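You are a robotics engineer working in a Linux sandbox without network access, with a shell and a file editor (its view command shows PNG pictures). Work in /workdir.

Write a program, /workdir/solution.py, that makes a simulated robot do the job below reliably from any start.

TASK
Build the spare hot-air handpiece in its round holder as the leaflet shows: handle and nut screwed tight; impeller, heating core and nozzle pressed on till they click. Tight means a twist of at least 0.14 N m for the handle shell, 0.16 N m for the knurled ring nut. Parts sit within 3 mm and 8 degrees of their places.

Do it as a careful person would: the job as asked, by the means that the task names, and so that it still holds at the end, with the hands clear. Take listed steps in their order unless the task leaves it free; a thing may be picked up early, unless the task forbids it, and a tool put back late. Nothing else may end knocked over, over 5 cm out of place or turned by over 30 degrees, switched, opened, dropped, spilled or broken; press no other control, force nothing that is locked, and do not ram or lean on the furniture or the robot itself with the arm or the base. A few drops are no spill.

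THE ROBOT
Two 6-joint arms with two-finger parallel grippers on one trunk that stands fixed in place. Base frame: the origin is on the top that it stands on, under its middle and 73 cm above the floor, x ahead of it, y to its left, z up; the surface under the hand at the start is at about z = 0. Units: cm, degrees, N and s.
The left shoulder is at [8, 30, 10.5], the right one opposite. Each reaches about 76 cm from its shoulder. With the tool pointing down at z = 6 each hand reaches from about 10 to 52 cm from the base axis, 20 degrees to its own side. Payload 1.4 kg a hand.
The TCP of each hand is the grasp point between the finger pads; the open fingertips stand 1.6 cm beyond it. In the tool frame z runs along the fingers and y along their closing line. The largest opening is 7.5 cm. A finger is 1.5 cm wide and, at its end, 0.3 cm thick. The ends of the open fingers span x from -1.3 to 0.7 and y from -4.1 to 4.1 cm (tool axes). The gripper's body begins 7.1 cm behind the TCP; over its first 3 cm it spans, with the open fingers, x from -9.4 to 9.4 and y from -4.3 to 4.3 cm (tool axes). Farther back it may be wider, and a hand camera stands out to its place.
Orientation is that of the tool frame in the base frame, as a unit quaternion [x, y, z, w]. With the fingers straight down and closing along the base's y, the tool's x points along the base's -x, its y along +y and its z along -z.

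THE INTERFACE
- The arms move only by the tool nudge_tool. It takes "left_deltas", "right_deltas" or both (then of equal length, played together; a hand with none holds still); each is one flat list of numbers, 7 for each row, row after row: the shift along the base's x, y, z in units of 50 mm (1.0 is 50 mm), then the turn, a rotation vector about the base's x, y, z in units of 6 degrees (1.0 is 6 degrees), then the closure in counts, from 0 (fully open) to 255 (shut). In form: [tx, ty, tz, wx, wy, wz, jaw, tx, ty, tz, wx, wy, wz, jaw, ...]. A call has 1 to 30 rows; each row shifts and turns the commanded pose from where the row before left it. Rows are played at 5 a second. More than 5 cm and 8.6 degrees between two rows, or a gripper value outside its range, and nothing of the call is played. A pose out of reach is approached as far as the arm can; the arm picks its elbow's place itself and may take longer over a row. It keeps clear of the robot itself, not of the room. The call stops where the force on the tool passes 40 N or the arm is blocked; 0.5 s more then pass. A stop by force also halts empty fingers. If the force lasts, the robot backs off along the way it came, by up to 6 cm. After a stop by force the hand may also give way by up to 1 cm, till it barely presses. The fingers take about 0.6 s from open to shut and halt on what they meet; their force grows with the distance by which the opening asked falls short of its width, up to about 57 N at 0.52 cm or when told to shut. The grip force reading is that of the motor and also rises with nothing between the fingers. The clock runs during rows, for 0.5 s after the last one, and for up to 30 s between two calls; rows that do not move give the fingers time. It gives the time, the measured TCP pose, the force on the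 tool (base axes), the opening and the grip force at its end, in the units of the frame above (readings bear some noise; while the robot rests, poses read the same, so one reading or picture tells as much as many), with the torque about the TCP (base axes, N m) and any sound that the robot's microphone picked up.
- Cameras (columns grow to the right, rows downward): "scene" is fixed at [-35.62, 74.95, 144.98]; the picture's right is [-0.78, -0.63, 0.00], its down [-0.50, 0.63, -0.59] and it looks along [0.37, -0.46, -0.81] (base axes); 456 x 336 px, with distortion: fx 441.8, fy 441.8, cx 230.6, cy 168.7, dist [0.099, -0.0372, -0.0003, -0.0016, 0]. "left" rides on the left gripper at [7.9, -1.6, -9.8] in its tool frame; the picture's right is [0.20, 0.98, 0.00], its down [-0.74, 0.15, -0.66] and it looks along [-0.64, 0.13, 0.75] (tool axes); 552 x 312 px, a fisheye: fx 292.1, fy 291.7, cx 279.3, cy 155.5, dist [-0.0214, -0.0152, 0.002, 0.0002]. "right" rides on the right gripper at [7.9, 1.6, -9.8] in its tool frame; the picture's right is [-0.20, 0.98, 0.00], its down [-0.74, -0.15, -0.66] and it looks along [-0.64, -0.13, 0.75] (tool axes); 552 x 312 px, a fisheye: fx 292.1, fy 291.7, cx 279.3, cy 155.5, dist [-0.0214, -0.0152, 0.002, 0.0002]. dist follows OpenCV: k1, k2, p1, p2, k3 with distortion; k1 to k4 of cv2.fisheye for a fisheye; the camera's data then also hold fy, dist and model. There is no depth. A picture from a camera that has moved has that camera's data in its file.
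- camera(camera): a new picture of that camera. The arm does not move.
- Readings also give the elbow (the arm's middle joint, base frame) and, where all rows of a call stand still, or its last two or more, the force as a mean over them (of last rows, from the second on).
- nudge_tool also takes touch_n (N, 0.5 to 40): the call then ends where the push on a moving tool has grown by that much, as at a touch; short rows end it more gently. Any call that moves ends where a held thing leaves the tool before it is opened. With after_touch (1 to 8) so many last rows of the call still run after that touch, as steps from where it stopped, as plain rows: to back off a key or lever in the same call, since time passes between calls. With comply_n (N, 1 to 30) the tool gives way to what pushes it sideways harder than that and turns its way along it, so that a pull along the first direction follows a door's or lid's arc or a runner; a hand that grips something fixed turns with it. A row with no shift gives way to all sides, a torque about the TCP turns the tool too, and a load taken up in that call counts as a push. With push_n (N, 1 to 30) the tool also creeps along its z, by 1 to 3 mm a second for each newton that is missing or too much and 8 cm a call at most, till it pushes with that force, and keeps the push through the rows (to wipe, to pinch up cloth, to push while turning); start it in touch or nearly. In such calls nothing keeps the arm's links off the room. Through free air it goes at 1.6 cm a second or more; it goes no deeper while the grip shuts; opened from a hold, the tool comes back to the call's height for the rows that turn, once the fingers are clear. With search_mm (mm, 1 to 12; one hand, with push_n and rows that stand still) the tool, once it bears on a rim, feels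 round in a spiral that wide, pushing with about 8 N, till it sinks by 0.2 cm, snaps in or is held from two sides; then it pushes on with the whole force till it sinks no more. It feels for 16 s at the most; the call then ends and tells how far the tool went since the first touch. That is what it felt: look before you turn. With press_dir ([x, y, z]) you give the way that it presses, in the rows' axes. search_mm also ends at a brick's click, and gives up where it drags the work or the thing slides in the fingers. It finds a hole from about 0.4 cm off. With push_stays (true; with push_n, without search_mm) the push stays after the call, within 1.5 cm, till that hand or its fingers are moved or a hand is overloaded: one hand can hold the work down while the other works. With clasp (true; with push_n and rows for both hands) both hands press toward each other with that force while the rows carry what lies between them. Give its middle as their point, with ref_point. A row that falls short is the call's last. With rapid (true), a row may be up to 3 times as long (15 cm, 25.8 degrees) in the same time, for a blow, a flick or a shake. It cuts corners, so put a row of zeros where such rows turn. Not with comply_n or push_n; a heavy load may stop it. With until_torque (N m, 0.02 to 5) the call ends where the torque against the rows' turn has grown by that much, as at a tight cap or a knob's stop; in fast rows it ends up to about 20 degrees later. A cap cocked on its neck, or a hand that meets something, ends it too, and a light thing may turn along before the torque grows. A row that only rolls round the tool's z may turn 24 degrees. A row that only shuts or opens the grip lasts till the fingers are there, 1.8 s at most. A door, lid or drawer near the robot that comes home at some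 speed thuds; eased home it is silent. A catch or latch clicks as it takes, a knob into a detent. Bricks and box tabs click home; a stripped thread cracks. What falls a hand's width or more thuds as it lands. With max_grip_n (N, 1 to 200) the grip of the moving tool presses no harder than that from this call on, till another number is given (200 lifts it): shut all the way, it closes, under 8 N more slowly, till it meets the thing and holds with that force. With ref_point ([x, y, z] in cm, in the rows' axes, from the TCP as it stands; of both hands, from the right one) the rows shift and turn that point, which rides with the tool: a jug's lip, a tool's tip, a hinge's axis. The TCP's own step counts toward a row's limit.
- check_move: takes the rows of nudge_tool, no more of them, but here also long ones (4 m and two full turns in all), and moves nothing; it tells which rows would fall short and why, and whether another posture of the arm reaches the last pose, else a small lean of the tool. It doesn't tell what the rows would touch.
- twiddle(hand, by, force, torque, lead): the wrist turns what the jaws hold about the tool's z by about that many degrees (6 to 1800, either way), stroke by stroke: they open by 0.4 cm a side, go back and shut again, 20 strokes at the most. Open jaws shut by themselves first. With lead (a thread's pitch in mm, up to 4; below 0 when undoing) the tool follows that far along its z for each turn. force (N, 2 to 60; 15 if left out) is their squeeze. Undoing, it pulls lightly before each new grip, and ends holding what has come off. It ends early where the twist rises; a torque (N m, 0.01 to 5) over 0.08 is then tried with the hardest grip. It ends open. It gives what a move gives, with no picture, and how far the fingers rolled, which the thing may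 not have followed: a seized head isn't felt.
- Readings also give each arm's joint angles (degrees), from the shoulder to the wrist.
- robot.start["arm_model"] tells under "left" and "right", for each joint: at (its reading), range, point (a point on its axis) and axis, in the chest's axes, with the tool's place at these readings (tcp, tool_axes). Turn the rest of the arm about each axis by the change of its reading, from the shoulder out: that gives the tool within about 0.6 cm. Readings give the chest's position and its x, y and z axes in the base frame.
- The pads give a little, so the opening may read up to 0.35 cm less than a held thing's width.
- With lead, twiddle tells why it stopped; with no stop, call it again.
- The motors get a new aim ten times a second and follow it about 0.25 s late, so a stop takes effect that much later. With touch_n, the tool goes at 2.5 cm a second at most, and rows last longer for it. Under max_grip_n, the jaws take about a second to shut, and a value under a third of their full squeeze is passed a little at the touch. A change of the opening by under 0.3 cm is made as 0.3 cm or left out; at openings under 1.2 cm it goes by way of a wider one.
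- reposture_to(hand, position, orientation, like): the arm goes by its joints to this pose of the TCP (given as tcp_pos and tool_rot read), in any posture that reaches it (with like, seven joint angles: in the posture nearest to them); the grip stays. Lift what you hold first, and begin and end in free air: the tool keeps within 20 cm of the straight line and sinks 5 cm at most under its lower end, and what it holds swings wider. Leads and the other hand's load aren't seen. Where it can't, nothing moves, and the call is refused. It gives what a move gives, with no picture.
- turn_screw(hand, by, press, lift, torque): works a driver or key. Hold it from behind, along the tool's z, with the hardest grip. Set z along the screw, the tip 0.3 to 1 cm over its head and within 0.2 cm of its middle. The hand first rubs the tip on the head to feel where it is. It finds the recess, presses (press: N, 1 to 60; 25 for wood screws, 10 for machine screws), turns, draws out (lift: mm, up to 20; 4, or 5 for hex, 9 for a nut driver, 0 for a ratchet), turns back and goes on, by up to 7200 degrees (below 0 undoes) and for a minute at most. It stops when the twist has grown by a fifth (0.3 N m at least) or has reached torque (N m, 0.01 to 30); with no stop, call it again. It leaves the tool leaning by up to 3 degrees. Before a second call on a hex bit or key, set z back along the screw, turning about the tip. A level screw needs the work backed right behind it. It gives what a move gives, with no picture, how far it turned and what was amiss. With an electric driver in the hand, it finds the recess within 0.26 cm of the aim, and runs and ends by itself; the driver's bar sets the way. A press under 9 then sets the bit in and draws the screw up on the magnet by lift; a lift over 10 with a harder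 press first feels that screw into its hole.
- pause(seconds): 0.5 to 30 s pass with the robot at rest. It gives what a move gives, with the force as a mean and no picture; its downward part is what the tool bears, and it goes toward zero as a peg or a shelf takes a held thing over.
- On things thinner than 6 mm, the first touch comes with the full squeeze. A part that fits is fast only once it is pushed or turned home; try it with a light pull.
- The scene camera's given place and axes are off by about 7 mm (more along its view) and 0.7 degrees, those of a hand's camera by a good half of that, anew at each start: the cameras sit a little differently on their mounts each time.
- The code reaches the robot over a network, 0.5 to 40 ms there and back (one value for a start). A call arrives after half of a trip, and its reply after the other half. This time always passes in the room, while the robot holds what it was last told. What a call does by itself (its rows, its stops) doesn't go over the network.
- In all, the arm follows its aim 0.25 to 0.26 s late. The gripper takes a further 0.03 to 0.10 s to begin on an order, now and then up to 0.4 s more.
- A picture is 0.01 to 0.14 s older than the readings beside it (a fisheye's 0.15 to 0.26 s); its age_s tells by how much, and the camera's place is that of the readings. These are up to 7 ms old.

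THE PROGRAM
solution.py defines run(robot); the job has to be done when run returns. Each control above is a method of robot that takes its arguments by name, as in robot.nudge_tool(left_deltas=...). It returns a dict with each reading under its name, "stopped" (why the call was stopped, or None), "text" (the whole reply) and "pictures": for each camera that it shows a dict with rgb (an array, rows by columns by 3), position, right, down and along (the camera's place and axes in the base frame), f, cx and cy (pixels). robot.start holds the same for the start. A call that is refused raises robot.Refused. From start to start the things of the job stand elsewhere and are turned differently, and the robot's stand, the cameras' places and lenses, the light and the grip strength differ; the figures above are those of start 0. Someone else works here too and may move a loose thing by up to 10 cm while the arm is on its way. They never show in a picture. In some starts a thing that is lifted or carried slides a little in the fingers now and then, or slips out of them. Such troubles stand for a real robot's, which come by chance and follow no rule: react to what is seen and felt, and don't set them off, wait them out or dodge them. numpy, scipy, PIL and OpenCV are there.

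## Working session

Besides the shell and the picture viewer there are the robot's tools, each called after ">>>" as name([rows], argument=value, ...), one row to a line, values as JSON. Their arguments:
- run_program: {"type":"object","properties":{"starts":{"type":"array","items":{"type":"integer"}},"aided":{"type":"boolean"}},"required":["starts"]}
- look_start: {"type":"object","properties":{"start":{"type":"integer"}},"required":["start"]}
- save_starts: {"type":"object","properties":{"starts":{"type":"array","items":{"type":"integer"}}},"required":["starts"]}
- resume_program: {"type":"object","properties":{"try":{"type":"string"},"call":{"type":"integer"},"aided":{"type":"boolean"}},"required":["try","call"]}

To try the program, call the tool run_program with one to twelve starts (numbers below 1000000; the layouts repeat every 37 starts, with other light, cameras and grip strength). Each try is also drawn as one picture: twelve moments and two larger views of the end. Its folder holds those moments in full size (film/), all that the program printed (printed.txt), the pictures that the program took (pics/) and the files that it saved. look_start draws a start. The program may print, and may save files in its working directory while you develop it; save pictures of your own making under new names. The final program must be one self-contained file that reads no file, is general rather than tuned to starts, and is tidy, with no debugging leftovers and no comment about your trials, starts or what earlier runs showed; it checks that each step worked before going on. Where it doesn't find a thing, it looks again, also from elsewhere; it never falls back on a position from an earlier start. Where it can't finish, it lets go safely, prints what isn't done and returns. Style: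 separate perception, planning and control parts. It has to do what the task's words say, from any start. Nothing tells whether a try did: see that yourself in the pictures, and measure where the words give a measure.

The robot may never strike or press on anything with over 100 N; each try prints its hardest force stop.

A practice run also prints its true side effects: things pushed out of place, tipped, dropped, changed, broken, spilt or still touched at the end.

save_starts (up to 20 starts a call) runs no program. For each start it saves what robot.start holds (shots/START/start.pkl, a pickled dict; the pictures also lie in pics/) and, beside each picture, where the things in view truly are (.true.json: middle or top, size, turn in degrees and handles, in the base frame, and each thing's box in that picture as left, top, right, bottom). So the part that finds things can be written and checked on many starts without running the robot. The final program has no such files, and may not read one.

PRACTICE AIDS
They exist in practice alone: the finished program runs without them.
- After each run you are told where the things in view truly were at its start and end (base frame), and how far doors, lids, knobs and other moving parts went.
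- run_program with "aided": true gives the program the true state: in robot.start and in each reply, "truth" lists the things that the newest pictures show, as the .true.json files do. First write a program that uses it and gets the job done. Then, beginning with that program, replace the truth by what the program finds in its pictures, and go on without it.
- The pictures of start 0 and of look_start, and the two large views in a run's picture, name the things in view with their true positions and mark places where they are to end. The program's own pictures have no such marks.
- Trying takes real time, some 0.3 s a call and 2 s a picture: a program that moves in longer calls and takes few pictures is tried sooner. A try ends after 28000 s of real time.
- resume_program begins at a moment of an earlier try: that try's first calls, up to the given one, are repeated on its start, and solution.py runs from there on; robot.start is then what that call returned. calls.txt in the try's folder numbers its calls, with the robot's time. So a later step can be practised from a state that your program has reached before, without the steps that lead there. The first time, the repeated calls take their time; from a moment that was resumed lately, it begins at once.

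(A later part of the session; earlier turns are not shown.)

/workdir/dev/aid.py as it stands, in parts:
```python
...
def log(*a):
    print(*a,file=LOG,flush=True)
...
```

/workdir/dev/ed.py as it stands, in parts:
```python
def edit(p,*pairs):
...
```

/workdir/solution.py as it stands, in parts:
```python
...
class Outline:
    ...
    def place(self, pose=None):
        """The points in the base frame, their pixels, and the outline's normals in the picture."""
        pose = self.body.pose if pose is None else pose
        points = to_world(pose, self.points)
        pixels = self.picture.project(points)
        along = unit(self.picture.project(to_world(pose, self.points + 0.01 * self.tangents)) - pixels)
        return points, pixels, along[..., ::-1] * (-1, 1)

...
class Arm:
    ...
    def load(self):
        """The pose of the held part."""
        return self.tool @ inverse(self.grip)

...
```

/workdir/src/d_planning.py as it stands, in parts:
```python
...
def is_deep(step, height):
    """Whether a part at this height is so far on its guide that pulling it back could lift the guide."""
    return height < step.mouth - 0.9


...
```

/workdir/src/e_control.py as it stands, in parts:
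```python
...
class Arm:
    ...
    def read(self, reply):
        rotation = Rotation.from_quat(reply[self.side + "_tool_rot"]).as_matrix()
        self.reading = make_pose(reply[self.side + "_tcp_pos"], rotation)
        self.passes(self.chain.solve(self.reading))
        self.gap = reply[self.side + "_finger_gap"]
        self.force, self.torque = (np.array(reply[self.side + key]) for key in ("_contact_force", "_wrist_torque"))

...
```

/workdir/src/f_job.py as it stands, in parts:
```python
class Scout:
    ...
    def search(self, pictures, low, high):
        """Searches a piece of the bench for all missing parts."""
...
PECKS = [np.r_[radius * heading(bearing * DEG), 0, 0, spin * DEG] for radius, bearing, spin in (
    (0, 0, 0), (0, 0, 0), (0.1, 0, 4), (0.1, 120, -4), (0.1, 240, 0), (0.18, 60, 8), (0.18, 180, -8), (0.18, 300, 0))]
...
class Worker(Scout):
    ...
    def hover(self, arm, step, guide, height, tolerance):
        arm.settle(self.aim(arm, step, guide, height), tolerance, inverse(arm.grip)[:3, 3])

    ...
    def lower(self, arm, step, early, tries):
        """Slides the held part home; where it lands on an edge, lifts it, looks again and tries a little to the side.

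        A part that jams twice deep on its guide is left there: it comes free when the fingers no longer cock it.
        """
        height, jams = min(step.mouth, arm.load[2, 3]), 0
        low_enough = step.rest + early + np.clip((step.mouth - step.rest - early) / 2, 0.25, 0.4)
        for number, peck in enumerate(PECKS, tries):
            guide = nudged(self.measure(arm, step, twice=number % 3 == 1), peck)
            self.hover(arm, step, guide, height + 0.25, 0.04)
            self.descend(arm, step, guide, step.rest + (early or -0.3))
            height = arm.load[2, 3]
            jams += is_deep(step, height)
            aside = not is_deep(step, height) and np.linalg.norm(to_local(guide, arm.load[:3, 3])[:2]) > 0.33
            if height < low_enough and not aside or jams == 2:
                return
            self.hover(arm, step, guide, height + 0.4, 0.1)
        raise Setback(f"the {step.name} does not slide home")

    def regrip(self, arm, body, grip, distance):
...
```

```bash
cd /workdir; cat src/e_control.py; cat dev/aid.py
```

```text
# ======================================================================================================================
# Control: the arms, and the job done with them
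# ======================================================================================================================

class Setback(Exception):
    """A move or a step did not turn out as planned."""


class NoWay(Setback):
    """There is no free route."""


class Moved(Setback):
    """A part is not where it was last seen."""


# Besides the setbacks, these come of pictures or postures that give nothing to work on.
TROUBLES = (Setback, ValueError, LookupError, cv2.error)


class Arm:
    """One arm: its newest readings, and moves that aim at true poses."""

    BACKLASH = np.array([0.12, 0, 0, 0.05, 0.04, 0]) * DEG
    HELD_BACK = "the robot held it back"

    def __init__(self, rig, side):
        self.rig, self.side = rig, side
        chain = Chain(rig.robot.start["arm_model"][side], np.array([0, 0, rig.robot.start["chest position"][2]]))
        self.chain, self.calibration = chain, Calibration(chain, side)
        self.motors, self.command, self.free_lead, self.slack = None, None, None, np.zeros(6)
        self.jaw, self.opening, self.bias = 0.0, OPEN_GAP, np.zeros(6)  # bias: how far the calibration is off hereabouts
        self.held, self.grip, self.engaged = None, None, False  # engaged: the fingers are round a part, or on their way there

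    def read(self, reply):
        rotation = Rotation.from_quat(reply[self.side + "_tool_rot"]).as_matrix()
        self.reading = make_pose(reply[self.side + "_tcp_pos"], rotation)
        self.passes(self.chain.solve(self.reading))
        self.gap = reply[self.side + "_finger_gap"]
        self.force, self.torque = (np.array(reply[self.side + key]) for key in ("_contact_force", "_wrist_torque"))

    def passes(self, motors):
        """The joints trail their motors by the backlash, on the side that they came from."""
        if self.motors is not None:
            self.slack = np.clip(self.slack - (motors - self.motors), -self.BACKLASH, self.BACKLASH)
        self.motors = motors

    @property
    def q(self):
        return self.motors + self.slack

    @property
    def tool(self):
        return self.calibration.tool(self.q)

    @property
    def lead(self):
        """How far the command is ahead of the motors: the joints are springs, so this is what pushes."""
        return self.command - self.motors

    @property
    def load(self):
        """The pose of the held part."""
        return self.tool @ inverse(self.grip)

    @property
    def slipped(self):
        return self.held is not None and self.gap < width_of(self.held.name) - 0.6

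    @property
    def push(self):
        """The force with which the fingertips press down, counted from the last tare."""
        return (self.lead - self.free_lead) @ self.chain.levers(self.motors, EZ) / self.chain.softness(self.motors, EZ)

    def tare(self):
        self.free_lead = self.lead

    def lead_for(self, push):
        """The further lead that makes the fingertips press straight down with this force."""
        return push * self.chain.levers(self.motors, EZ) / self.chain.STIFFNESS

    def relax(self):
        """Takes off whatever push has built up since the last tare."""
        count = int(np.linalg.norm((self.lead - self.free_lead) * JOINT_LEVERS) / 1.5) + 1
        self.play([self.motors] * count, rests=1, lead=self.free_lead)

    def play(self, postures, rests=0, lead=None, **options):
        """Plays one row for each posture, then so many rows at rest. The lead stays, or changes evenly to a new one."""
        leads = np.linspace(self.lead, self.lead if lead is None else lead, len(postures) + 1)
        commands = np.vstack([self.command, np.reshape(postures, (-1, 6)) + leads[1:]])
        commands = np.vstack([commands] + [commands[-1]] * rests)
        poses = self.chain.tool(commands)
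        twists = [twist_between(a, b) for a, b in zip(poses, poses[1:])]
        for first in range(0, len(twists), 30):
            rows = [float(x) for twist in twists[first:first + 30]
                    for x in (*twist[:3] / 5, *twist[3:] / (6 * DEG), self.jaw)]
            for posture in postures[first:first + 30][:-1]:
                self.passes(posture)
            reply = self.rig.call("nudge_tool", **{self.side + "_deltas": rows}, **options)
            self.command = self.motors if reply["stopped"] else commands[min(first + 30, len(twists))]
            if "out of reach" in reply["text"] and not reply["stopped"]:
                self.command = self.motors + leads[-1]
                return {**reply, "stopped": self.HELD_BACK}
            if self.slipped:
                raise Setback(f"the {self.held.name} slipped out of the {self.side} hand")
            if reply["stopped"]:
                break
        return reply

    def follow(self, corners, speed=1.0):
        """Moves through these postures in free air, starting and ending gently. Gives one that the robot bars, or None."""
        self.bias = np.zeros(6)
        dense = np.vstack([between(a, b, 0.3) for a, b in zip([self.motors] + list(corners[1:-1]), corners[1:])])
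        tools = self.chain.tool(dense)
        turns = np.linalg.norm(tools[1:, :3, :3] - tools[:-1, :3, :3], axis=(1, 2)) / np.sqrt(2)
        steps = np.maximum(np.linalg.norm(np.diff(tools[:, :3, 3], axis=0), axis=1) / 4.0, turns / (7.5 * DEG))
        length = np.r_[0, np.cumsum(steps + 1e-6)] / speed
        count = int(length[-1]) + 3
        pace = np.minimum(np.minimum(np.arange(count), np.arange(count)[::-1]) + 1, 3)
        stations = np.cumsum(pace) / pace.sum() * length[-1]
        reply = self.play(np.stack([np.interp(stations, length, joint) for joint in dense.T], 1), rests=2)
        if reply["stopped"] == self.HELD_BACK:
            just_ahead = dense[min(way(dense, self.motors).argmin() + 12, len(dense) - 1)]
            return just_ahead if way(self.motors, dense[-1]) > 3 else None
        if reply["stopped"]:
            raise Setback(f"the {self.side} arm was stopped on its way: {reply['stopped']}")
        return None

    def trace(self, tools, **options):
        """Moves the tool through these true poses, one a row."""
        postures = self.calibration.solve(np.array(tools)) - self.calibration.solve(self.tool) + self.motors
        if self.chain.room(postures).min() < min(0.5 * DEG, self.chain.room(self.motors) - 0.5 * DEG):
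            raise Setback(f"a pose is out of the {self.side} arm's reach")
        return self.play(postures, **options)

    def slide(self, tool, step=1.5, **options):
        """Moves the tool straight to a true pose, by at most step a row."""
        start = self.tool
        twist = twist_between(start, tool)
        count = int(max(np.linalg.norm(twist[:3]) / step, np.linalg.norm(twist[3:]) / (5 * DEG))) + 1
        return self.trace([nudged(start, twist * (i + 1) / count) for i in range(count)], **options)

    def circle(self, centre, angle, step=7 * DEG, **options):
        """Takes the tool round an upright axis, by at most step a row."""
        angles = np.linspace(0, angle, int(abs(angle) / step) + 2)[1:]
        return self.trace(make_pose(centre, about(2, angles)) @ make_pose(-centre) @ self.tool, **options)

    def settle(self, tool, tolerance=0.1, point=np.zeros(3), tries=8):
        """Corrects the pose until a point (tool axes) is within the tolerance of its place; height counts half."""
        lead = self.lead
        for _ in range(tries):
            now = self.tool
            miss = (to_world(tool, point) - to_world(now, point))[0] * (1, 1, 0.5)
            askew = np.linalg.norm(twist_between(now, tool)[3:])
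            if np.linalg.norm(miss) < tolerance and askew < 0.5 * DEG + 4 * DEG * tolerance:
                return True
            if self.slide(tool)["stopped"] or way(lead, self.lead) > 1.5:
                break
        return False

    def open_to(self, gap):
        self.opening, self.jaw = gap, float(np.clip(255 * (1 - gap / OPEN_GAP), 0, 255))
        return self.play([], rests=2)

    def shut(self, force):
        self.jaw = 255.0
        return self.play([], rests=4, max_grip_n=force)


class Rig:
    """The robot: its two arms, their cameras, and the calls that reach it."""

    def __init__(self, robot):
        self.robot, self.clicked = robot, False
        self.arms = {side: Arm(self, side) for side in SIDES}
        for arm in self.arms.values():
            arm.read(robot.start)
            arm.command = arm.motors
            arm.tare()
        self.calibrations = {side: arm.calibration for side, arm in self.arms.items()}

    def call(self, control, **arguments):
        try:
            reply = getattr(self.robot, control)(**arguments)
        except self.robot.Refused as refusal:
            raise Setback(f"a move was refused ({refusal})") from refusal
        for arm in self.arms.values():
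            arm.read(reply)
        heard = " ".join(line for line in reply["text"].splitlines() if line.startswith("heard"))
        self.clicked |= "snap" in heard or "click" in heard
        return reply

    def other(self, arm):
        return self.arms[SIDES[arm.side == SIDES[0]]]

    def picture(self, arm):
        other = self.other(arm)
        data = self.robot.camera(camera=arm.side)["pictures"][arm.side]
        return Picture(data, arm.calibration, arm.gap, arm.slack, arm.bias, (other.calibration, other.q, other.gap))

import pickle, time, traceback
np.set_printoptions(precision=2,suppress=True,linewidth=250)
#LIB
T0=time.time()
LOG=open('log.txt','w')
def log(*a):
    print(*a,file=LOG,flush=True)
def fmt(x):
    if isinstance(x,np.ndarray) and x.shape==(6,): return str((x*np.r_[[10]*3,[1/DEG]*3]).round(1))
    if isinstance(x,float): return '%.2f'%x
    return str(x)
class Spy:
    def __init__(s,robot): s.r=robot; s.start=robot.start; s.Refused=robot.Refused; s.truth={}; s.n=0; s.job=None; s.last=robot.start; s.when={}; s.upd(robot.start)
    def upd(s,r):
        for t in r.get('truth') or []:
            n=SHORT.get(t['name'],t['name']); o=s.truth.get(n); s.truth[n]=t
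            if s.job and o and n in SHAPES and n in s.job.world.loose:
                d=np.subtract(t['centre'],o['centre'])
                if np.linalg.norm(d)>0.35 and np.linalg.norm(s.job.world.loose[n].middle-t['centre'])>0.35+(n=='drum'): log('%d t=%.0f TRUTH-MOVED'%(s.n,s.last['t']),n,o['centre'],'->',t['centre'],'tilt',o['tilt'],t['tilt'],'last seen call',s.when.get(n))
            s.when[n]=s.n
        if r.get('truth') is not None: s.seen=[SHORT.get(t['name']) for t in r['truth']]
        elif not hasattr(s,'seen'): s.seen=[]
    def __getattr__(s,k):
        def f(**kw):
            r=getattr(s.r,k)(**kw); s.n+=1; s.upd(r)
            if k!='camera':
                s.last=r
                extra=[l for l in r['text'].split('\n') if not l.startswith(('t:','left_','right_','chest','left joints allow','right joints allow','stops so far')) and l.strip()]
                if extra or r['stopped']: log('   [call %d t=%.0f]'%(s.n,r['t']),{a:b for a,b in kw.items() if 'deltas' not in a},'STOP' if r['stopped'] else '','|',' / '.join(extra)[:300])
            return r
        return f
def pack(p):
    return dict(rgb=cv2.imencode('.png',p.rgb)[1],focal=p.focal,centre=p.centre,lens=p.lens,q=p.q,play=p.play,gap=p.gap,side=p.calibration.side,other=p.other_arm[1:])
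def snapshot(job,name,**more):
    st=dict(loose={n:b.pose for n,b in job.world.loose.items()},built={n:b.pose for n,b in job.world.built.items()},
      arms={s:(a.calibration.values,a.jaw,a.slack,a.held and a.held.name,a.grip,a.engaged,a.opening,a.q) for s,a in job.arms.items()},fix=[(f.pose,f.half) for f in job.furniture],
      missing=job.missing,done=job.done,clicked=bool(job.rig.clicked),call=job.rig.robot.n,model=job.rig.robot.start['arm_model'],chest=job.rig.robot.start['chest position'],truth=job.rig.robot.truth,**more)
    pickle.dump(st,open('s%04d_%s.pkl'%(job.rig.robot.n,name),'wb'))
def note(self,kind,*w):
    try: note2(self,kind,*w)
    except Exception: log('note failed',traceback.format_exc())
def note2(self,kind,*w):
    spy=self.rig.robot; spy.job=self
    def tr(b):
        t=spy.truth.get(b.name)
        if t is None: return '%s z %.2f tilt %.1f'%(b.name,b.foot[2],angle_between(b.axis,EZ)/DEG)
        T=truth_pose(t); m=T[:3,3]+T[:3,2]*b.shape.height/2
        return '%s z %.2f tilt %.1f/%s err %s%s'%(b.name,b.foot[2],angle_between(b.axis,EZ)/DEG,t['tilt'],((b.middle-m)*10).round(1),' yaw %.0f'%(wrap(azimuth(b.pose[:3,0])-azimuth(T[:3,0]))/DEG) if b.name=='drum' else '')
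    head='%d t=%.0f w=%.0f %s'%(spy.n,spy.last['t'],time.time()-T0,kind)
    if kind=='take':
        n,p,b,tw,worth=w; log(head,tr(b),'moved',fmt(tw),'worth %.2f'%worth)
        cv2.imwrite('v%04d_take_%s.jpg'%(spy.n,n),draw(p,[b],around=b.middle,half=b.shape.reach*1.5,size=400))
        snapshot(self,'take_'+n,pics=[pack(p)],body=(n,b.pose))
    elif kind in('gone','found'):
        b,ps=w; log(head,tr(b),b.middle)
        cv2.imwrite('v%04d_%s_%s.jpg'%(spy.n,kind,b.name),np.hstack([draw(p,[b],around=b.middle,half=b.shape.reach*2.5,size=300) for p in best_views(ps,b,4)]))
        snapshot(self,kind+'_'+b.name,pics=[pack(p) for p in ps],body=(b.name,b.pose))
    elif kind in('measure','HEIGHT'):
        n,ps,b=w[:3]; g=w[3] if kind=='measure' else b.parent
        log(head,tr(b),'| rel',(to_local(g.pose,b.foot)*10)[:2].round(1),'sup',np.array([[o.support() if o.count else -1 for x in (b,g) for o in [Outline(p,x,[b]+list(self.world.built.values()))]] for p in ps]).ravel(),'play',(np.array([np.linalg.norm(p.play[3:]) for p in ps])/DEG).round(1),*(['exp %.2f worth %.2f'%w[3:]] if kind=='HEIGHT' else []))
        B=[b]+[x for x in self.world.built.values() if x is not b]
        cv2.imwrite('v%04d_%s_%s.jpg'%(spy.n,kind[:4],n),np.hstack([draw(p,bb,around=b.foot,half=4.5,size=360) for p in ps[:2] for bb in (B,[])]))
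        snapshot(self,kind[:4]+'_'+n,pics=[pack(p) for p in ps],body=(n,b.pose))
    elif kind=='LEAN':
        n,ps,b=w; log(head,tr(b)); cv2.imwrite('v%04d_lean.jpg'%spy.n,np.hstack([draw(p,list(self.world.built.values()),around=b.foot,half=12,size=400) for p in ps]))
    elif kind=='survey':
        log(head,'holder',self.world.built['holder'].foot,'missing',list(self.missing),'furniture',len(self.furniture)); log('   ',' | '.join(tr(b) for b in self.world.loose.values()))
        snapshot(self,'survey',pics=[pack(p) for p in w[0]])
    elif kind=='PLAN':
        n,p=w
        log(head,n,'cost %.1f'%p.cost,p.side,*([] if p.side is None else ['early',p.early,'skew %.0f'%(p.skew/DEG),'from',self.world.loose[n].middle.round(0),'tool',(self.world.loose[n].pose@p.grip)[:3,2],'->',(p.goal@p.grip)[:3,2],'to',p.goal[:3,3].round(0)]))
    elif kind=='done':
        log(head,w[0].name); snapshot(self,'done_'+w[0].name)
    elif kind=='SETBACK':
        log(head,w[0],'@',[f.name for f in traceback.extract_tb(w[0].__traceback__)][1:]); snapshot(self,'setback')
    else: log(head,*[fmt(x) for x in w])
Scout.note=note
def load_state(job,st):
    job.world.loose={n:on_bench(Body(n,np.array(p)),0.25) for n,p in st['loose'].items()}
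    job.world.built={}
    for n,p in st['built'].items():
        b=Body(n,np.array(p))
        if n=='holder': job.world.built[n]=on_bench(b)
        else: job.world.build([s for s in STEPS if s.name==n][0],b.foot[2])
    job.furniture=[Block(np.array(p),h) for p,h in st['fix']]; job.world.fixtures=job.furniture+neighbours(job.world)
    job.missing={n:None if p is None else np.array(p) for n,p in st['missing'].items()}; job.done=list(st['done']); job.rig.clicked=st['clicked']
    for s,(v,jaw,slack,held,grip,engaged,opening,q) in st['arms'].items():
        a=job.arms[s]; a.calibration.values=np.array(v); a.jaw=jaw; a.slack=np.array(slack); a.engaged=engaged; a.opening=opening
        if held: a.grip=np.array(grip); a.held=Body(held,a.tool@inverse(a.grip))
```

```bash
cd /workdir; cat > /tmp/hd.py <<'E'
import glob,re,sys
for f in sorted(glob.glob('runs/0[3-4]*_start*/log.txt')):
    L=open(f).read().split('\n'); on=False; out=[]
    for l in L:
        if ' PLAN handle' in l: on=True
        if ' done handle' in l: break
        if not on: continue
        m=re.search(r'down (\S+) \[(.*?)\] (\S+)',l)
        if m:
            a=[float(x) for x in m.group(2).split()]
            out.append('d%s/%.1f'%(m.group(1),(a[0]**2+a[1]**2)**.5))
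        m=re.search(r'(measure|HEIGHT) handle z (\S+) tilt (\S+) err \[(.*?)\]',l)
        if m: out.append('%s%s(%s)'%(m.group(1)[0],m.group(2),m.group(4).split()[2]))
        if 'SETBACK' in l: out.append('SB')
    if out: print(f[5:16],' '.join(out[1:])[:170])
E
python /tmp/hd.py; grep -n "handle\|\"drum\"\|\"holder\"" src/a_geometry.py src/b_perception.py src/d_planning.py | cut -c1-220
```

```text
030_start2/ m6.00(-1.6) m5.04(-1.1) d4.19/2.8 H4.29(-0.6) H3.71(-1.4)
031_start0/ m5.03(-1.2) d4.24/1.8 H4.25(-1.) H3.76(-0.9)
031_start10 m5.01(-0.4) d4.36/1.2 H4.25(-1.) H3.70(-1.5) H3.71(-1.4)
031_start14 m5.10(0.5) d4.45/1.1 H4.14(-2.1) H4.20(-1.5) H3.70(-1.5)
031_start4/ m5.12(-0.3) d4.26/0.9 H4.32(-0.3) H3.75(-1.)
031_start6/ m5.03(-0.2) d4.43/1.5 H4.33(-0.2) H3.69(-1.6)
031_start7/ m5.14(-1.1) d4.20/1.2 H4.25(-1.) H3.69(-1.6)
033_start6/ m5.16(2.1) d4.51/2.2 H4.21(-1.4) H3.67(-1.8)
035_start1/ m5.08(-0.7) d4.32/1.9 H4.18(-1.7) H3.64(-2.1) H3.68(-1.7)
035_start11 m5.21(-1.4) d4.62/3.9 m5.18(-0.7) d4.23/2.6 H4.20(-1.5) H3.69(-1.6)
035_start12 m5.19(-1.6) d4.25/2.7 H4.22(-1.3) H3.69(-1.6)
035_start13 m5.11(-1.4) d4.23/3.1 H4.21(-1.4) H3.68(-1.7)
035_start16 m6.42(-3.3) d5.88/2.3 m5.20(-3.5) d5.02/2.7 m5.48(-2.7) d4.97/3.0 m5.73(-3.2) d4.94/2.7 m5.41(-3.4) d4.92/1.6 m5.51(-3.4) d4.94/2.1 m5.52(-3.3) d4.96/2.3 m5.50(-3.5) d4.9
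035_start2/ m5.24(-1.1) d3.99/1.3 H3.93(-4.2) H4.18(-1.7) H3.70(-1.5)
035_start3/ m5.39(-1.6) d4.03/1.1 H4.24(-1.1) H3.66(-1.9)
035_start4/ m5.04(-1.1) d4.26/0.5 H4.30(-0.5) H3.71(-1.4)
035_start5/ m5.32(-2.3) d5.16/3.9 m5.22(-1.4) d4.20/2.0 H4.21(-1.4) H3.65(-2.)
035_start7/ m5.24(-0.1) d4.15/1.9 H4.24(-1.1) H3.68(-1.7)
035_start8/ m5.04(-1.1) d4.29/1.0 H4.20(-1.5) H3.66(-1.9)
035_start9/ m5.12(-1.3) d4.37/0.3 H4.16(-1.9) H3.63(-2.2) H3.65(-2.)
036_start0/ m5.28(-0.7) d4.22/1.9 H4.22(-1.3) H3.68(-1.7)
036_start10 m5.06(-0.9) d4.27/0.4 H4.20(-1.5) H3.72(-1.3)
036_start14 m4.93(-1.2) d4.07/1.0 H4.20(-1.5) H3.67(-1.8)
036_start15 m4.96(-0.9) d4.35/3.0 H4.23(-1.2) H3.66(-1.9)
036_start16 m5.08(-0.7) d4.27/1.1 H4.27(-0.8) H3.67(-1.8)
036_start17 m5.08(-0.7) d4.29/0.7 H4.29(-0.6) H3.72(-1.3)
036_start18 m5.41(-0.4) d5.13/2.9 m4.78(-1.7) d4.27/2.6 H4.18(-1.7) H3.68(-1.7)
036_start19 m5.13(-1.2) d4.35/2.8 H4.17(-1.8) H3.64(-2.1) H3.71(-1.4)
036_start43 m4.95(-2.) d4.18/1.3 H4.29(-0.6) H3.75(-1.)
036_start44 m5.19(-0.6) d4.17/2.4 H4.21(-1.4) H3.64(-2.1) H3.69(-1.6)
036_start46 m5.24(-1.1) d4.23/0.1 H4.20(-1.5) H3.65(-2.)
036_start53 m5.11(-1.4) d4.19/2.1 H4.16(-1.9) H3.65(-2.) H3.70(-1.5)
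037_start38 m5.10(-1.5) d4.22/2.0 H4.17(-1.8) H3.67(-1.8)
037_start41 m5.04(-1.1) d4.27/0.2 H4.27(-0.8) H3.66(-1.9)
037_start47 m5.11(-1.4) d4.26/0.9 H4.23(-1.2) H3.69(-1.6)
037_start48 m5.20(-0.5) d4.27/2.3 H4.26(-0.9) H3.69(-1.6)
038_start51 m5.34(-1.1) d4.08/0.6 H4.26(-0.9) H3.67(-1.8)
038_start54 m5.08(-1.7) d4.28/2.0 H4.21(-1.4) H3.70(-1.5)
038_start55 m5.13(-1.2) d4.19/1.7 H4.25(-1.) H3.67(-1.8)
038_start56 m5.31(2.6) d4.37/2.3 H4.17(-1.8) H3.66(-1.9)
038_start74 m4.98(-1.7) d4.20/1.0 H4.26(-0.9) H3.71(-1.4)
038_start76 m5.14(-1.1) d4.17/2.1 H4.20(-1.5) H3.63(-2.2) H3.68(-1.7)
038_start77 m5.04(-2.1) d4.16/1.2 H4.18(-1.7) H3.62(-2.3) H3.69(-1.6)
038_start79 m4.99(-1.6) d4.21/2.9 H4.29(-0.6) H3.65(-2.)
038_start85 m4.97(-0.9) d4.27/2.2 H4.26(-0.9) H3.68(-1.7)
039_start75 m5.08(-0.7) d4.25/2.2 H4.21(-1.4) H3.68(-1.7)
039_start78 m5.02(-1.3) d4.28/0.4 H4.28(-0.7) H3.70(-1.5)
039_start81 m5.16(-0.9) d4.22/1.6 H4.27(-0.8) H3.60(-2.5) H3.69(-1.6)
039_start84 m5.16(-0.9) d4.20/0.4 H4.23(-1.2) H3.71(-1.4)
042_start20 m5.01(-1.4) d4.39/3.9 m4.49(-1.6) d4.38/4.7 m4.74(-1.1) d4.46/3.9 m4.79(-0.6) d4.42/5.0 m4.44(-1.1) d4.51/3.8 m4.90(-1.5) d4.49/4.7 m4.72(-1.3) d4.45/5.4 m4.70(-1.5) d4.4
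042_start26 SB m9.64(-0.1) m5.15(-1.) d4.37/2.1 H4.30(-0.5) H3.73(-1.2)
042_start27 m5.15(-1.) d4.28/3.9 m4.37(-0.8) d4.40/4.3 m4.80(-0.5) d4.33/4.4 m4.48(-0.7) d4.36/4.3 m4.50(-1.6) d4.39/4.6 m4.73(-1.2) d4.36/4.2 m4.73(-2.2) d4.24/3.0 H4.15(-2.) H3.66(
src/a_geometry.py:392:    "holder": [(2.7, 0.8), (3.38, 0.8), (3.38, 2.8), (2.9, 2.8), (2.7, 2.58)],
src/a_geometry.py:393:    "drum": [(0, 0), (2.64, 0), (2.64, 3.15), (2.44, 3.15), (2.44, 3.88), (2.36, 4.0), (2.24, 4.0), (2.2, 0.4),
src/a_geometry.py:398:    "handle": [(2.55, 0), (2.82, 0), (2.83, 3.4), (2.1, 4.65), (1.7, 4.65), (1.7, 11.2), (1.63, 11.3), (1.63, 12.2),
src/a_geometry.py:410:EXTRAS = {"holder": (Block(make_pose((0, 0, PLATE_TOP / 2)), (PLATE_HALF, PLATE_HALF, PLATE_TOP / 2)), holder_marks),
src/a_geometry.py:411:          "drum": (Block(make_pose((3.6, 0, STUB_HEIGHT)), (1.05, STUB_RADIUS, STUB_RADIUS)), stub_marks)}
src/d_planning.py:11:    Step("drum", "holder", 2.8, 0.8, 0.8, None),
src/d_planning.py:12:    Step("motor", "drum", 2.3, 1.2, 1.2, None),
src/d_planning.py:15:    Step("handle", "drum", 4.8, 4.35, 3.85, "screw"),
src/d_planning.py:16:    Step("sleeve", "handle", 16.05, 8.42, 8.42, None),
src/d_planning.py:17:    Step("trim", "handle", 16.05, 13.42, 13.42, None),
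src/d_planning.py:18:    Step("core", "handle", 16.95, 16.2, 16.05, "click"),
src/d_planning.py:27:WALLS = {"drum": (0, 3.15), "motor": (0, 3.95), "damper": (0, 2.8), "impeller": (0, 1.4), "handle": (4.8, 12.1),
src/d_planning.py:66:        body = Body(step.name, make_pose(np.r_[guide.foot[:2], height], self.built["holder"].pose[:3, :3]))
src/d_planning.py:67:        spin = 2 * DEG if step.name == "drum" else 1e-3
src/d_planning.py:292:    return shifted(world.built["holder"].pose, step.rest * EZ)
src/d_planning.py:355:    holder = world.built["holder"].foot
src/d_planning.py:426:            self.consider(side, np.where(np.eye(len(SPINS)) + (self.name != "drum"), places[:, None], np.inf),
src/d_planning.py:657:    x, y, _ = world.built["holder"].foot
```

```bash
cd /workdir; sed -n 1,75p src/d_planning.py; cat > /tmp/hd2.py <<'E'
import glob,re,sys,collections
import numpy as np
src=open('src/d_planning.py').read()
ST={m[0]:(float(m[1]),float(m[2])) for m in re.findall(r'Step\("(\w+)", "\w+", ([\d.]+), ([\d.]+)',src)}
D=collections.defaultdict(list)
for f in sorted(glob.glob('runs/03[5-9]_start*/log.txt')+glob.glob('runs/04*_start*/log.txt')):
    L=open(f).read().split('\n'); name=None
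    for i,l in enumerate(L):
        m=re.search(r'measure (\w+)',l)
        if m: name=m.group(1)
        m=re.search(r'down (\S+) \[(.*?)\] (\S+)',l)
        if m:
            a=np.hypot(*[float(x) for x in m.group(2).split()]); h=float(m.group(1))
            mouth,rest=ST[name]
            if h>mouth-0.9 and h<rest+0.4:
                D[name].append(a)
                if a>3.3 and name!='handle':
                    nx=[x for x in L[i+1:i+6] if 'measure' in x or 'HEIGHT' in x or 'SETB' in x][:1]
                    print(f[5:16],name,h,'%.1f'%a,nx and nx[0].split(' ',3)[3][:100])
for n,v in D.items(): print(n,len(v),np.percentile(v,[50,90,100]).round(1))
E
python /tmp/hd2.py
```

```text
# ======================================================================================================================
# Planning: the leaflet's steps, grips, viewpoints and routes
# ======================================================================================================================

# Heights of a part's foot: at its mouth it begins to slide on or into its guide, at its rest it stops by itself,
# and at its seat it is home.
Step = namedtuple("Step", "name guide mouth rest seat finish")
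STEPS = [
    Step("drum", "holder", 2.8, 0.8, 0.8, None),
    Step("motor", "drum", 2.3, 1.2, 1.2, None),
    Step("damper", "motor", 5.2, 2.2, 2.2, None),
    Step("impeller", "motor", 6.4, 5.42, 5.3, "click"),
    Step("handle", "drum", 4.8, 4.35, 3.85, "screw"),
    Step("sleeve", "handle", 16.05, 8.42, 8.42, None),
    Step("trim", "handle", 16.05, 13.42, 13.42, None),
    Step("core", "handle", 16.95, 16.2, 16.05, "click"),
    Step("mica", "core", 22.45, 17.05, 17.05, None),
    Step("barrel", "mica", 22.05, 16.05, 16.05, None),
    Step("insulator", "barrel", 23.45, 16.3, 16.3, None),
    Step("nut", "barrel", 23.45, 15.45, 14.97, "screw"),
    Step("guard", "barrel", 23.45, 17.68, 17.68, None),
    Step("nozzle", "barrel", 23.45, 23.2, 22.27, "click"),
]
# The stretch of each part's height where the pads may take it.
WALLS = {"drum": (0, 3.15), "motor": (0, 3.95), "damper": (0, 2.8), "impeller": (0, 1.4), "handle": (4.8, 12.1),
         "sleeve": (0, 5), "trim": (0, 1.2), "core": (1.1, 6.3), "mica": (0, 5), "barrel": (0.3, 7.4),
         "insulator": (0, 0.8), "nut": (0, 2.45), "guard": (0, 3.2), "nozzle": (0, 1.35)}
SKEWS, ROLLS = np.array([0, 16, -16, 32, -32, 46, -46]) * DEG, np.array([0, 7.5]) * DEG
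JOINT_ROOM, FINGER_ROOM, RELEASE_ROOM, BACK_OFF, HOVER = 4 * DEG, 0.8, 0.35, 5.0, 1.0
LONGEST_LEVER, REGRIP_COST, RELAY_COST = 14, 9, 8

# An arm, its grip, how it comes at the part, and where it brings it. early is None for a relay on the bench,
# else how far above its rest on the stack the part is let go.
Transfer = namedtuple("Transfer", "cost side grip skew gap goal early")


def width_of(name):
    return 2 * SHAPES[name].radius_at(np.mean(WALLS[name]) - 0.1, np.mean(WALLS[name]) + 0.1)


def open_gap(name, room=FINGER_ROOM):
    return min(width_of(name) + 2 * room, OPEN_GAP)


class World:
    """All that the arms must keep clear of: the bench, the fixtures, the loose parts and what is built so far."""

    def __init__(self):
        self.loose, self.built, self.fixtures = {}, {}, []
        self.leaning = False  # whether the stack was seen to lean in its holder
        self.mishaps = []  # the arms and tool poses with which the present step has gone wrong

    @property
    def bodies(self):
        return list(self.built.values()) + list(self.loose.values())

    @property
    def top(self):
        return max(body.at(body.shape.height)[2] for body in self.built.values())

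    def build(self, step, height):
        """Notes that the step's part is on the stack with its foot at this height."""
        guide = self.built[step.guide]
        body = Body(step.name, make_pose(np.r_[guide.foot[:2], height], self.built["holder"].pose[:3, :3]))
        spin = 2 * DEG if step.name == "drum" else 1e-3
        self.built[step.name] = body.expect([0.03, 0.03, 0.04], 0.25 * DEG, spin, parent=guide)
        return body

    def distance(self, points, without=(), horizon=3.0):
        """How far points are from the nearest thing; beyond the horizon, things are not looked for."""
        flat = points.reshape(-1, 3)
        columns, distance = flat.T.copy(), np.minimum(flat[:, 2], horizon)
        low, high = columns.min(1) - horizon, columns.max(1) + horizon
036_start53 nozzle 23.36 4.2 []
motor 22 [0.4 1.  2.3]
handle 58 [2.1 4.4 5.4]
nozzle 39 [1.2 2.  4.2]
core 36 [1.3 2.2 3. ]
impeller 20 [0.5 0.9 1.7]
```

```bash
cd /workdir; grep -n "is_deep\|def stays_put" -A0 src/*.py; grep -n "def is_deep" -A12 src/d_planning.py; cat dev/full.py dev/mk.py dev/upto.py
```

```text
src/d_planning.py:301:def is_deep(step, height):
--
src/d_planning.py:306:def stays_put(step):
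--
src/f_job.py:337:            entering = not is_deep(step, height)
--
src/f_job.py:358:            jams += is_deep(step, height)
src/f_job.py:359:            aside = not is_deep(step, height) and np.linalg.norm(to_local(guide, arm.load[:3, 3])[:2]) > 0.33
--
src/f_job.py:481:            if over_stack and (arm.slipped or is_deep(step, place[2])):
301:def is_deep(step, height):
302-    """Whether a part at this height is so far on its guide that pulling it back could lift the guide."""
303-    return height < step.mouth - 0.9
304-
305-
306-def stays_put(step):
307-    """Whether a part stays straight on its guide when it is let go before it is home."""
308-    return step.mouth - step.rest > 0.5 or step.finish == "screw"
309-
310-
311-def place_costs(world, calibration, step, mask):
312-    """For each grip and spin, the cost of putting the part on the stack, and how far above its rest it is let go."""
313-    width, gap = width_of(step.name), open_gap(step.name, RELEASE_ROOM)
def run(robot):
    job=Job(Spy(robot))
    try:
        if STATE:
            load_state(job,STATE); job.survey=lambda: job.recover()
            do=job.do; done=list(job.done); job.done=[]
            job.do=lambda step: None if step.name in done else do(step)
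        job.run()
    except Exception:
        log('CRASH',traceback.format_exc()); snapshot(job,'crash')
    log('END',job.done[-1:],len(job.done),'t=%.0f w=%.0f'%(job.rig.robot.last['t'],time.time()-T0))
# usage: mk.py main.py [state.pkl]  -> builds solution.py for development
import sys,glob,pickle,numpy as np
src=''.join(open(f).read() for f in sorted(glob.glob('/workdir/src/[a-f]_*.py')))
lib=open('/workdir/dev/lib.py').read(); lib=lib[lib.index('LONG='):lib.index('def include')]
aid=open('/workdir/dev/aid.py').read().replace('#LIB',lib)
def plain(x):
    if isinstance(x,np.ndarray): return x.tolist()
    if isinstance(x,dict): return {k:plain(v) for k,v in x.items()}
    if isinstance(x,(list,tuple)): return [plain(v) for v in x]
    if isinstance(x,np.generic): return x.item()
    return x
st='STATE=%r\n'%(plain({k:v for k,v in pickle.load(open(sys.argv[2],'rb')).items() if k not in('pics','model','truth')}) if len(sys.argv)>2 else None)
open('/workdir/solution.py','w').write(src+aid+st+open(sys.argv[1]).read())
def run(robot):
    job=Job(Spy(robot))
    global ATTEMPTS
    ATTEMPTS=3
    del STEPS_RUN[5:]
    try:
        job.survey()
        for step in STEPS_RUN:
            job.do(step); job.done.append(step.name); job.note('done',step)
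    except Exception:
        log('CRASH',traceback.format_exc()); snapshot(job,'crash')
    log('END',job.done[-1:],len(job.done),'t=%.0f w=%.0f'%(job.rig.robot.last['t'],time.time()-T0))
STEPS_RUN=list(STEPS)
```

```bash
cd /workdir; cat > /tmp/e1.py <<'E'
exec(open('dev/ed.py').read())
edit('d_planning.py',('''def stays_put(step):''','''def is_caught(step, height):
    """Whether a part at this height is deep on its guide or may have taken its thread, so that it must not be pulled off."""
    return is_deep(step, height) or step.finish == "screw" and height < step.mouth and height < step.rest + 0.9


def stays_put(step):'''))
edit('f_job.py',
('''        height, jams = min(step.mouth, arm.load[2, 3]), 0
''','''        height, guide, jams = min(step.mouth, arm.load[2, 3]), None, 0
'''),
('''        for number, peck in enumerate(PECKS, tries):
''','''        for number, peck in enumerate(PECKS, tries):
            if guide is not None:
                self.hover(arm, step, guide, height + 0.4, 0.1)
'''),
('''            aside = not is_deep(step, height) and''','''            aside = not is_caught(step, height) and'''),
('''                return
            self.hover(arm, step, guide, height + 0.4, 0.1)
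''','''                return
'''),
('''(arm.slipped or is_deep(step, place[2]))''','''(arm.slipped or is_caught(step, place[2]))'''))
edit('d_planning.py',('''height < step.mouth and height < step.rest + 0.9''','''height < min(step.mouth, step.rest + 0.9)'''))
E
python /tmp/e1.py; sed -n 345,366p src/f_job.py; sed -n 300,314p src/d_planning.py; python dev/mk.py dev/full.py; python -m py_compile solution.py && echo ok
```

```text
    def lower(self, arm, step, early, tries):
        """Slides the held part home; where it lands on an edge, lifts it, looks again and tries a little to the side.

        A part that jams twice deep on its guide is left there: it comes free when the fingers no longer cock it.
        """
        height, guide, jams = min(step.mouth, arm.load[2, 3]), None, 0
        low_enough = step.rest + early + np.clip((step.mouth - step.rest - early) / 2, 0.25, 0.4)
        for number, peck in enumerate(PECKS, tries):
            if guide is not None:
                self.hover(arm, step, guide, height + 0.4, 0.1)
            guide = nudged(self.measure(arm, step, twice=number % 3 == 1), peck)
            self.hover(arm, step, guide, height + 0.25, 0.04)
            self.descend(arm, step, guide, step.rest + (early or -0.3))
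            height = arm.load[2, 3]
            jams += is_deep(step, height)
            aside = not is_caught(step, height) and np.linalg.norm(to_local(guide, arm.load[:3, 3])[:2]) > 0.33
            if height < low_enough and not aside or jams == 2:
                return
        raise Setback(f"the {step.name} does not slide home")

    def regrip(self, arm, body, grip, distance):

def is_deep(step, height):
    """Whether a part at this height is so far on its guide that pulling it back could lift the guide."""
    return height < step.mouth - 0.9


def is_caught(step, height):
    """Whether a part at this height is deep on its guide or may have taken its thread, so that it must not be pulled off."""
    return is_deep(step, height) or step.finish == "screw" and height < min(step.mouth, step.rest + 0.9)


def stays_put(step):
    """Whether a part stays straight on its guide when it is let go before it is home."""
    return step.mouth - step.rest > 0.5 or step.finish == "screw"

ok
```

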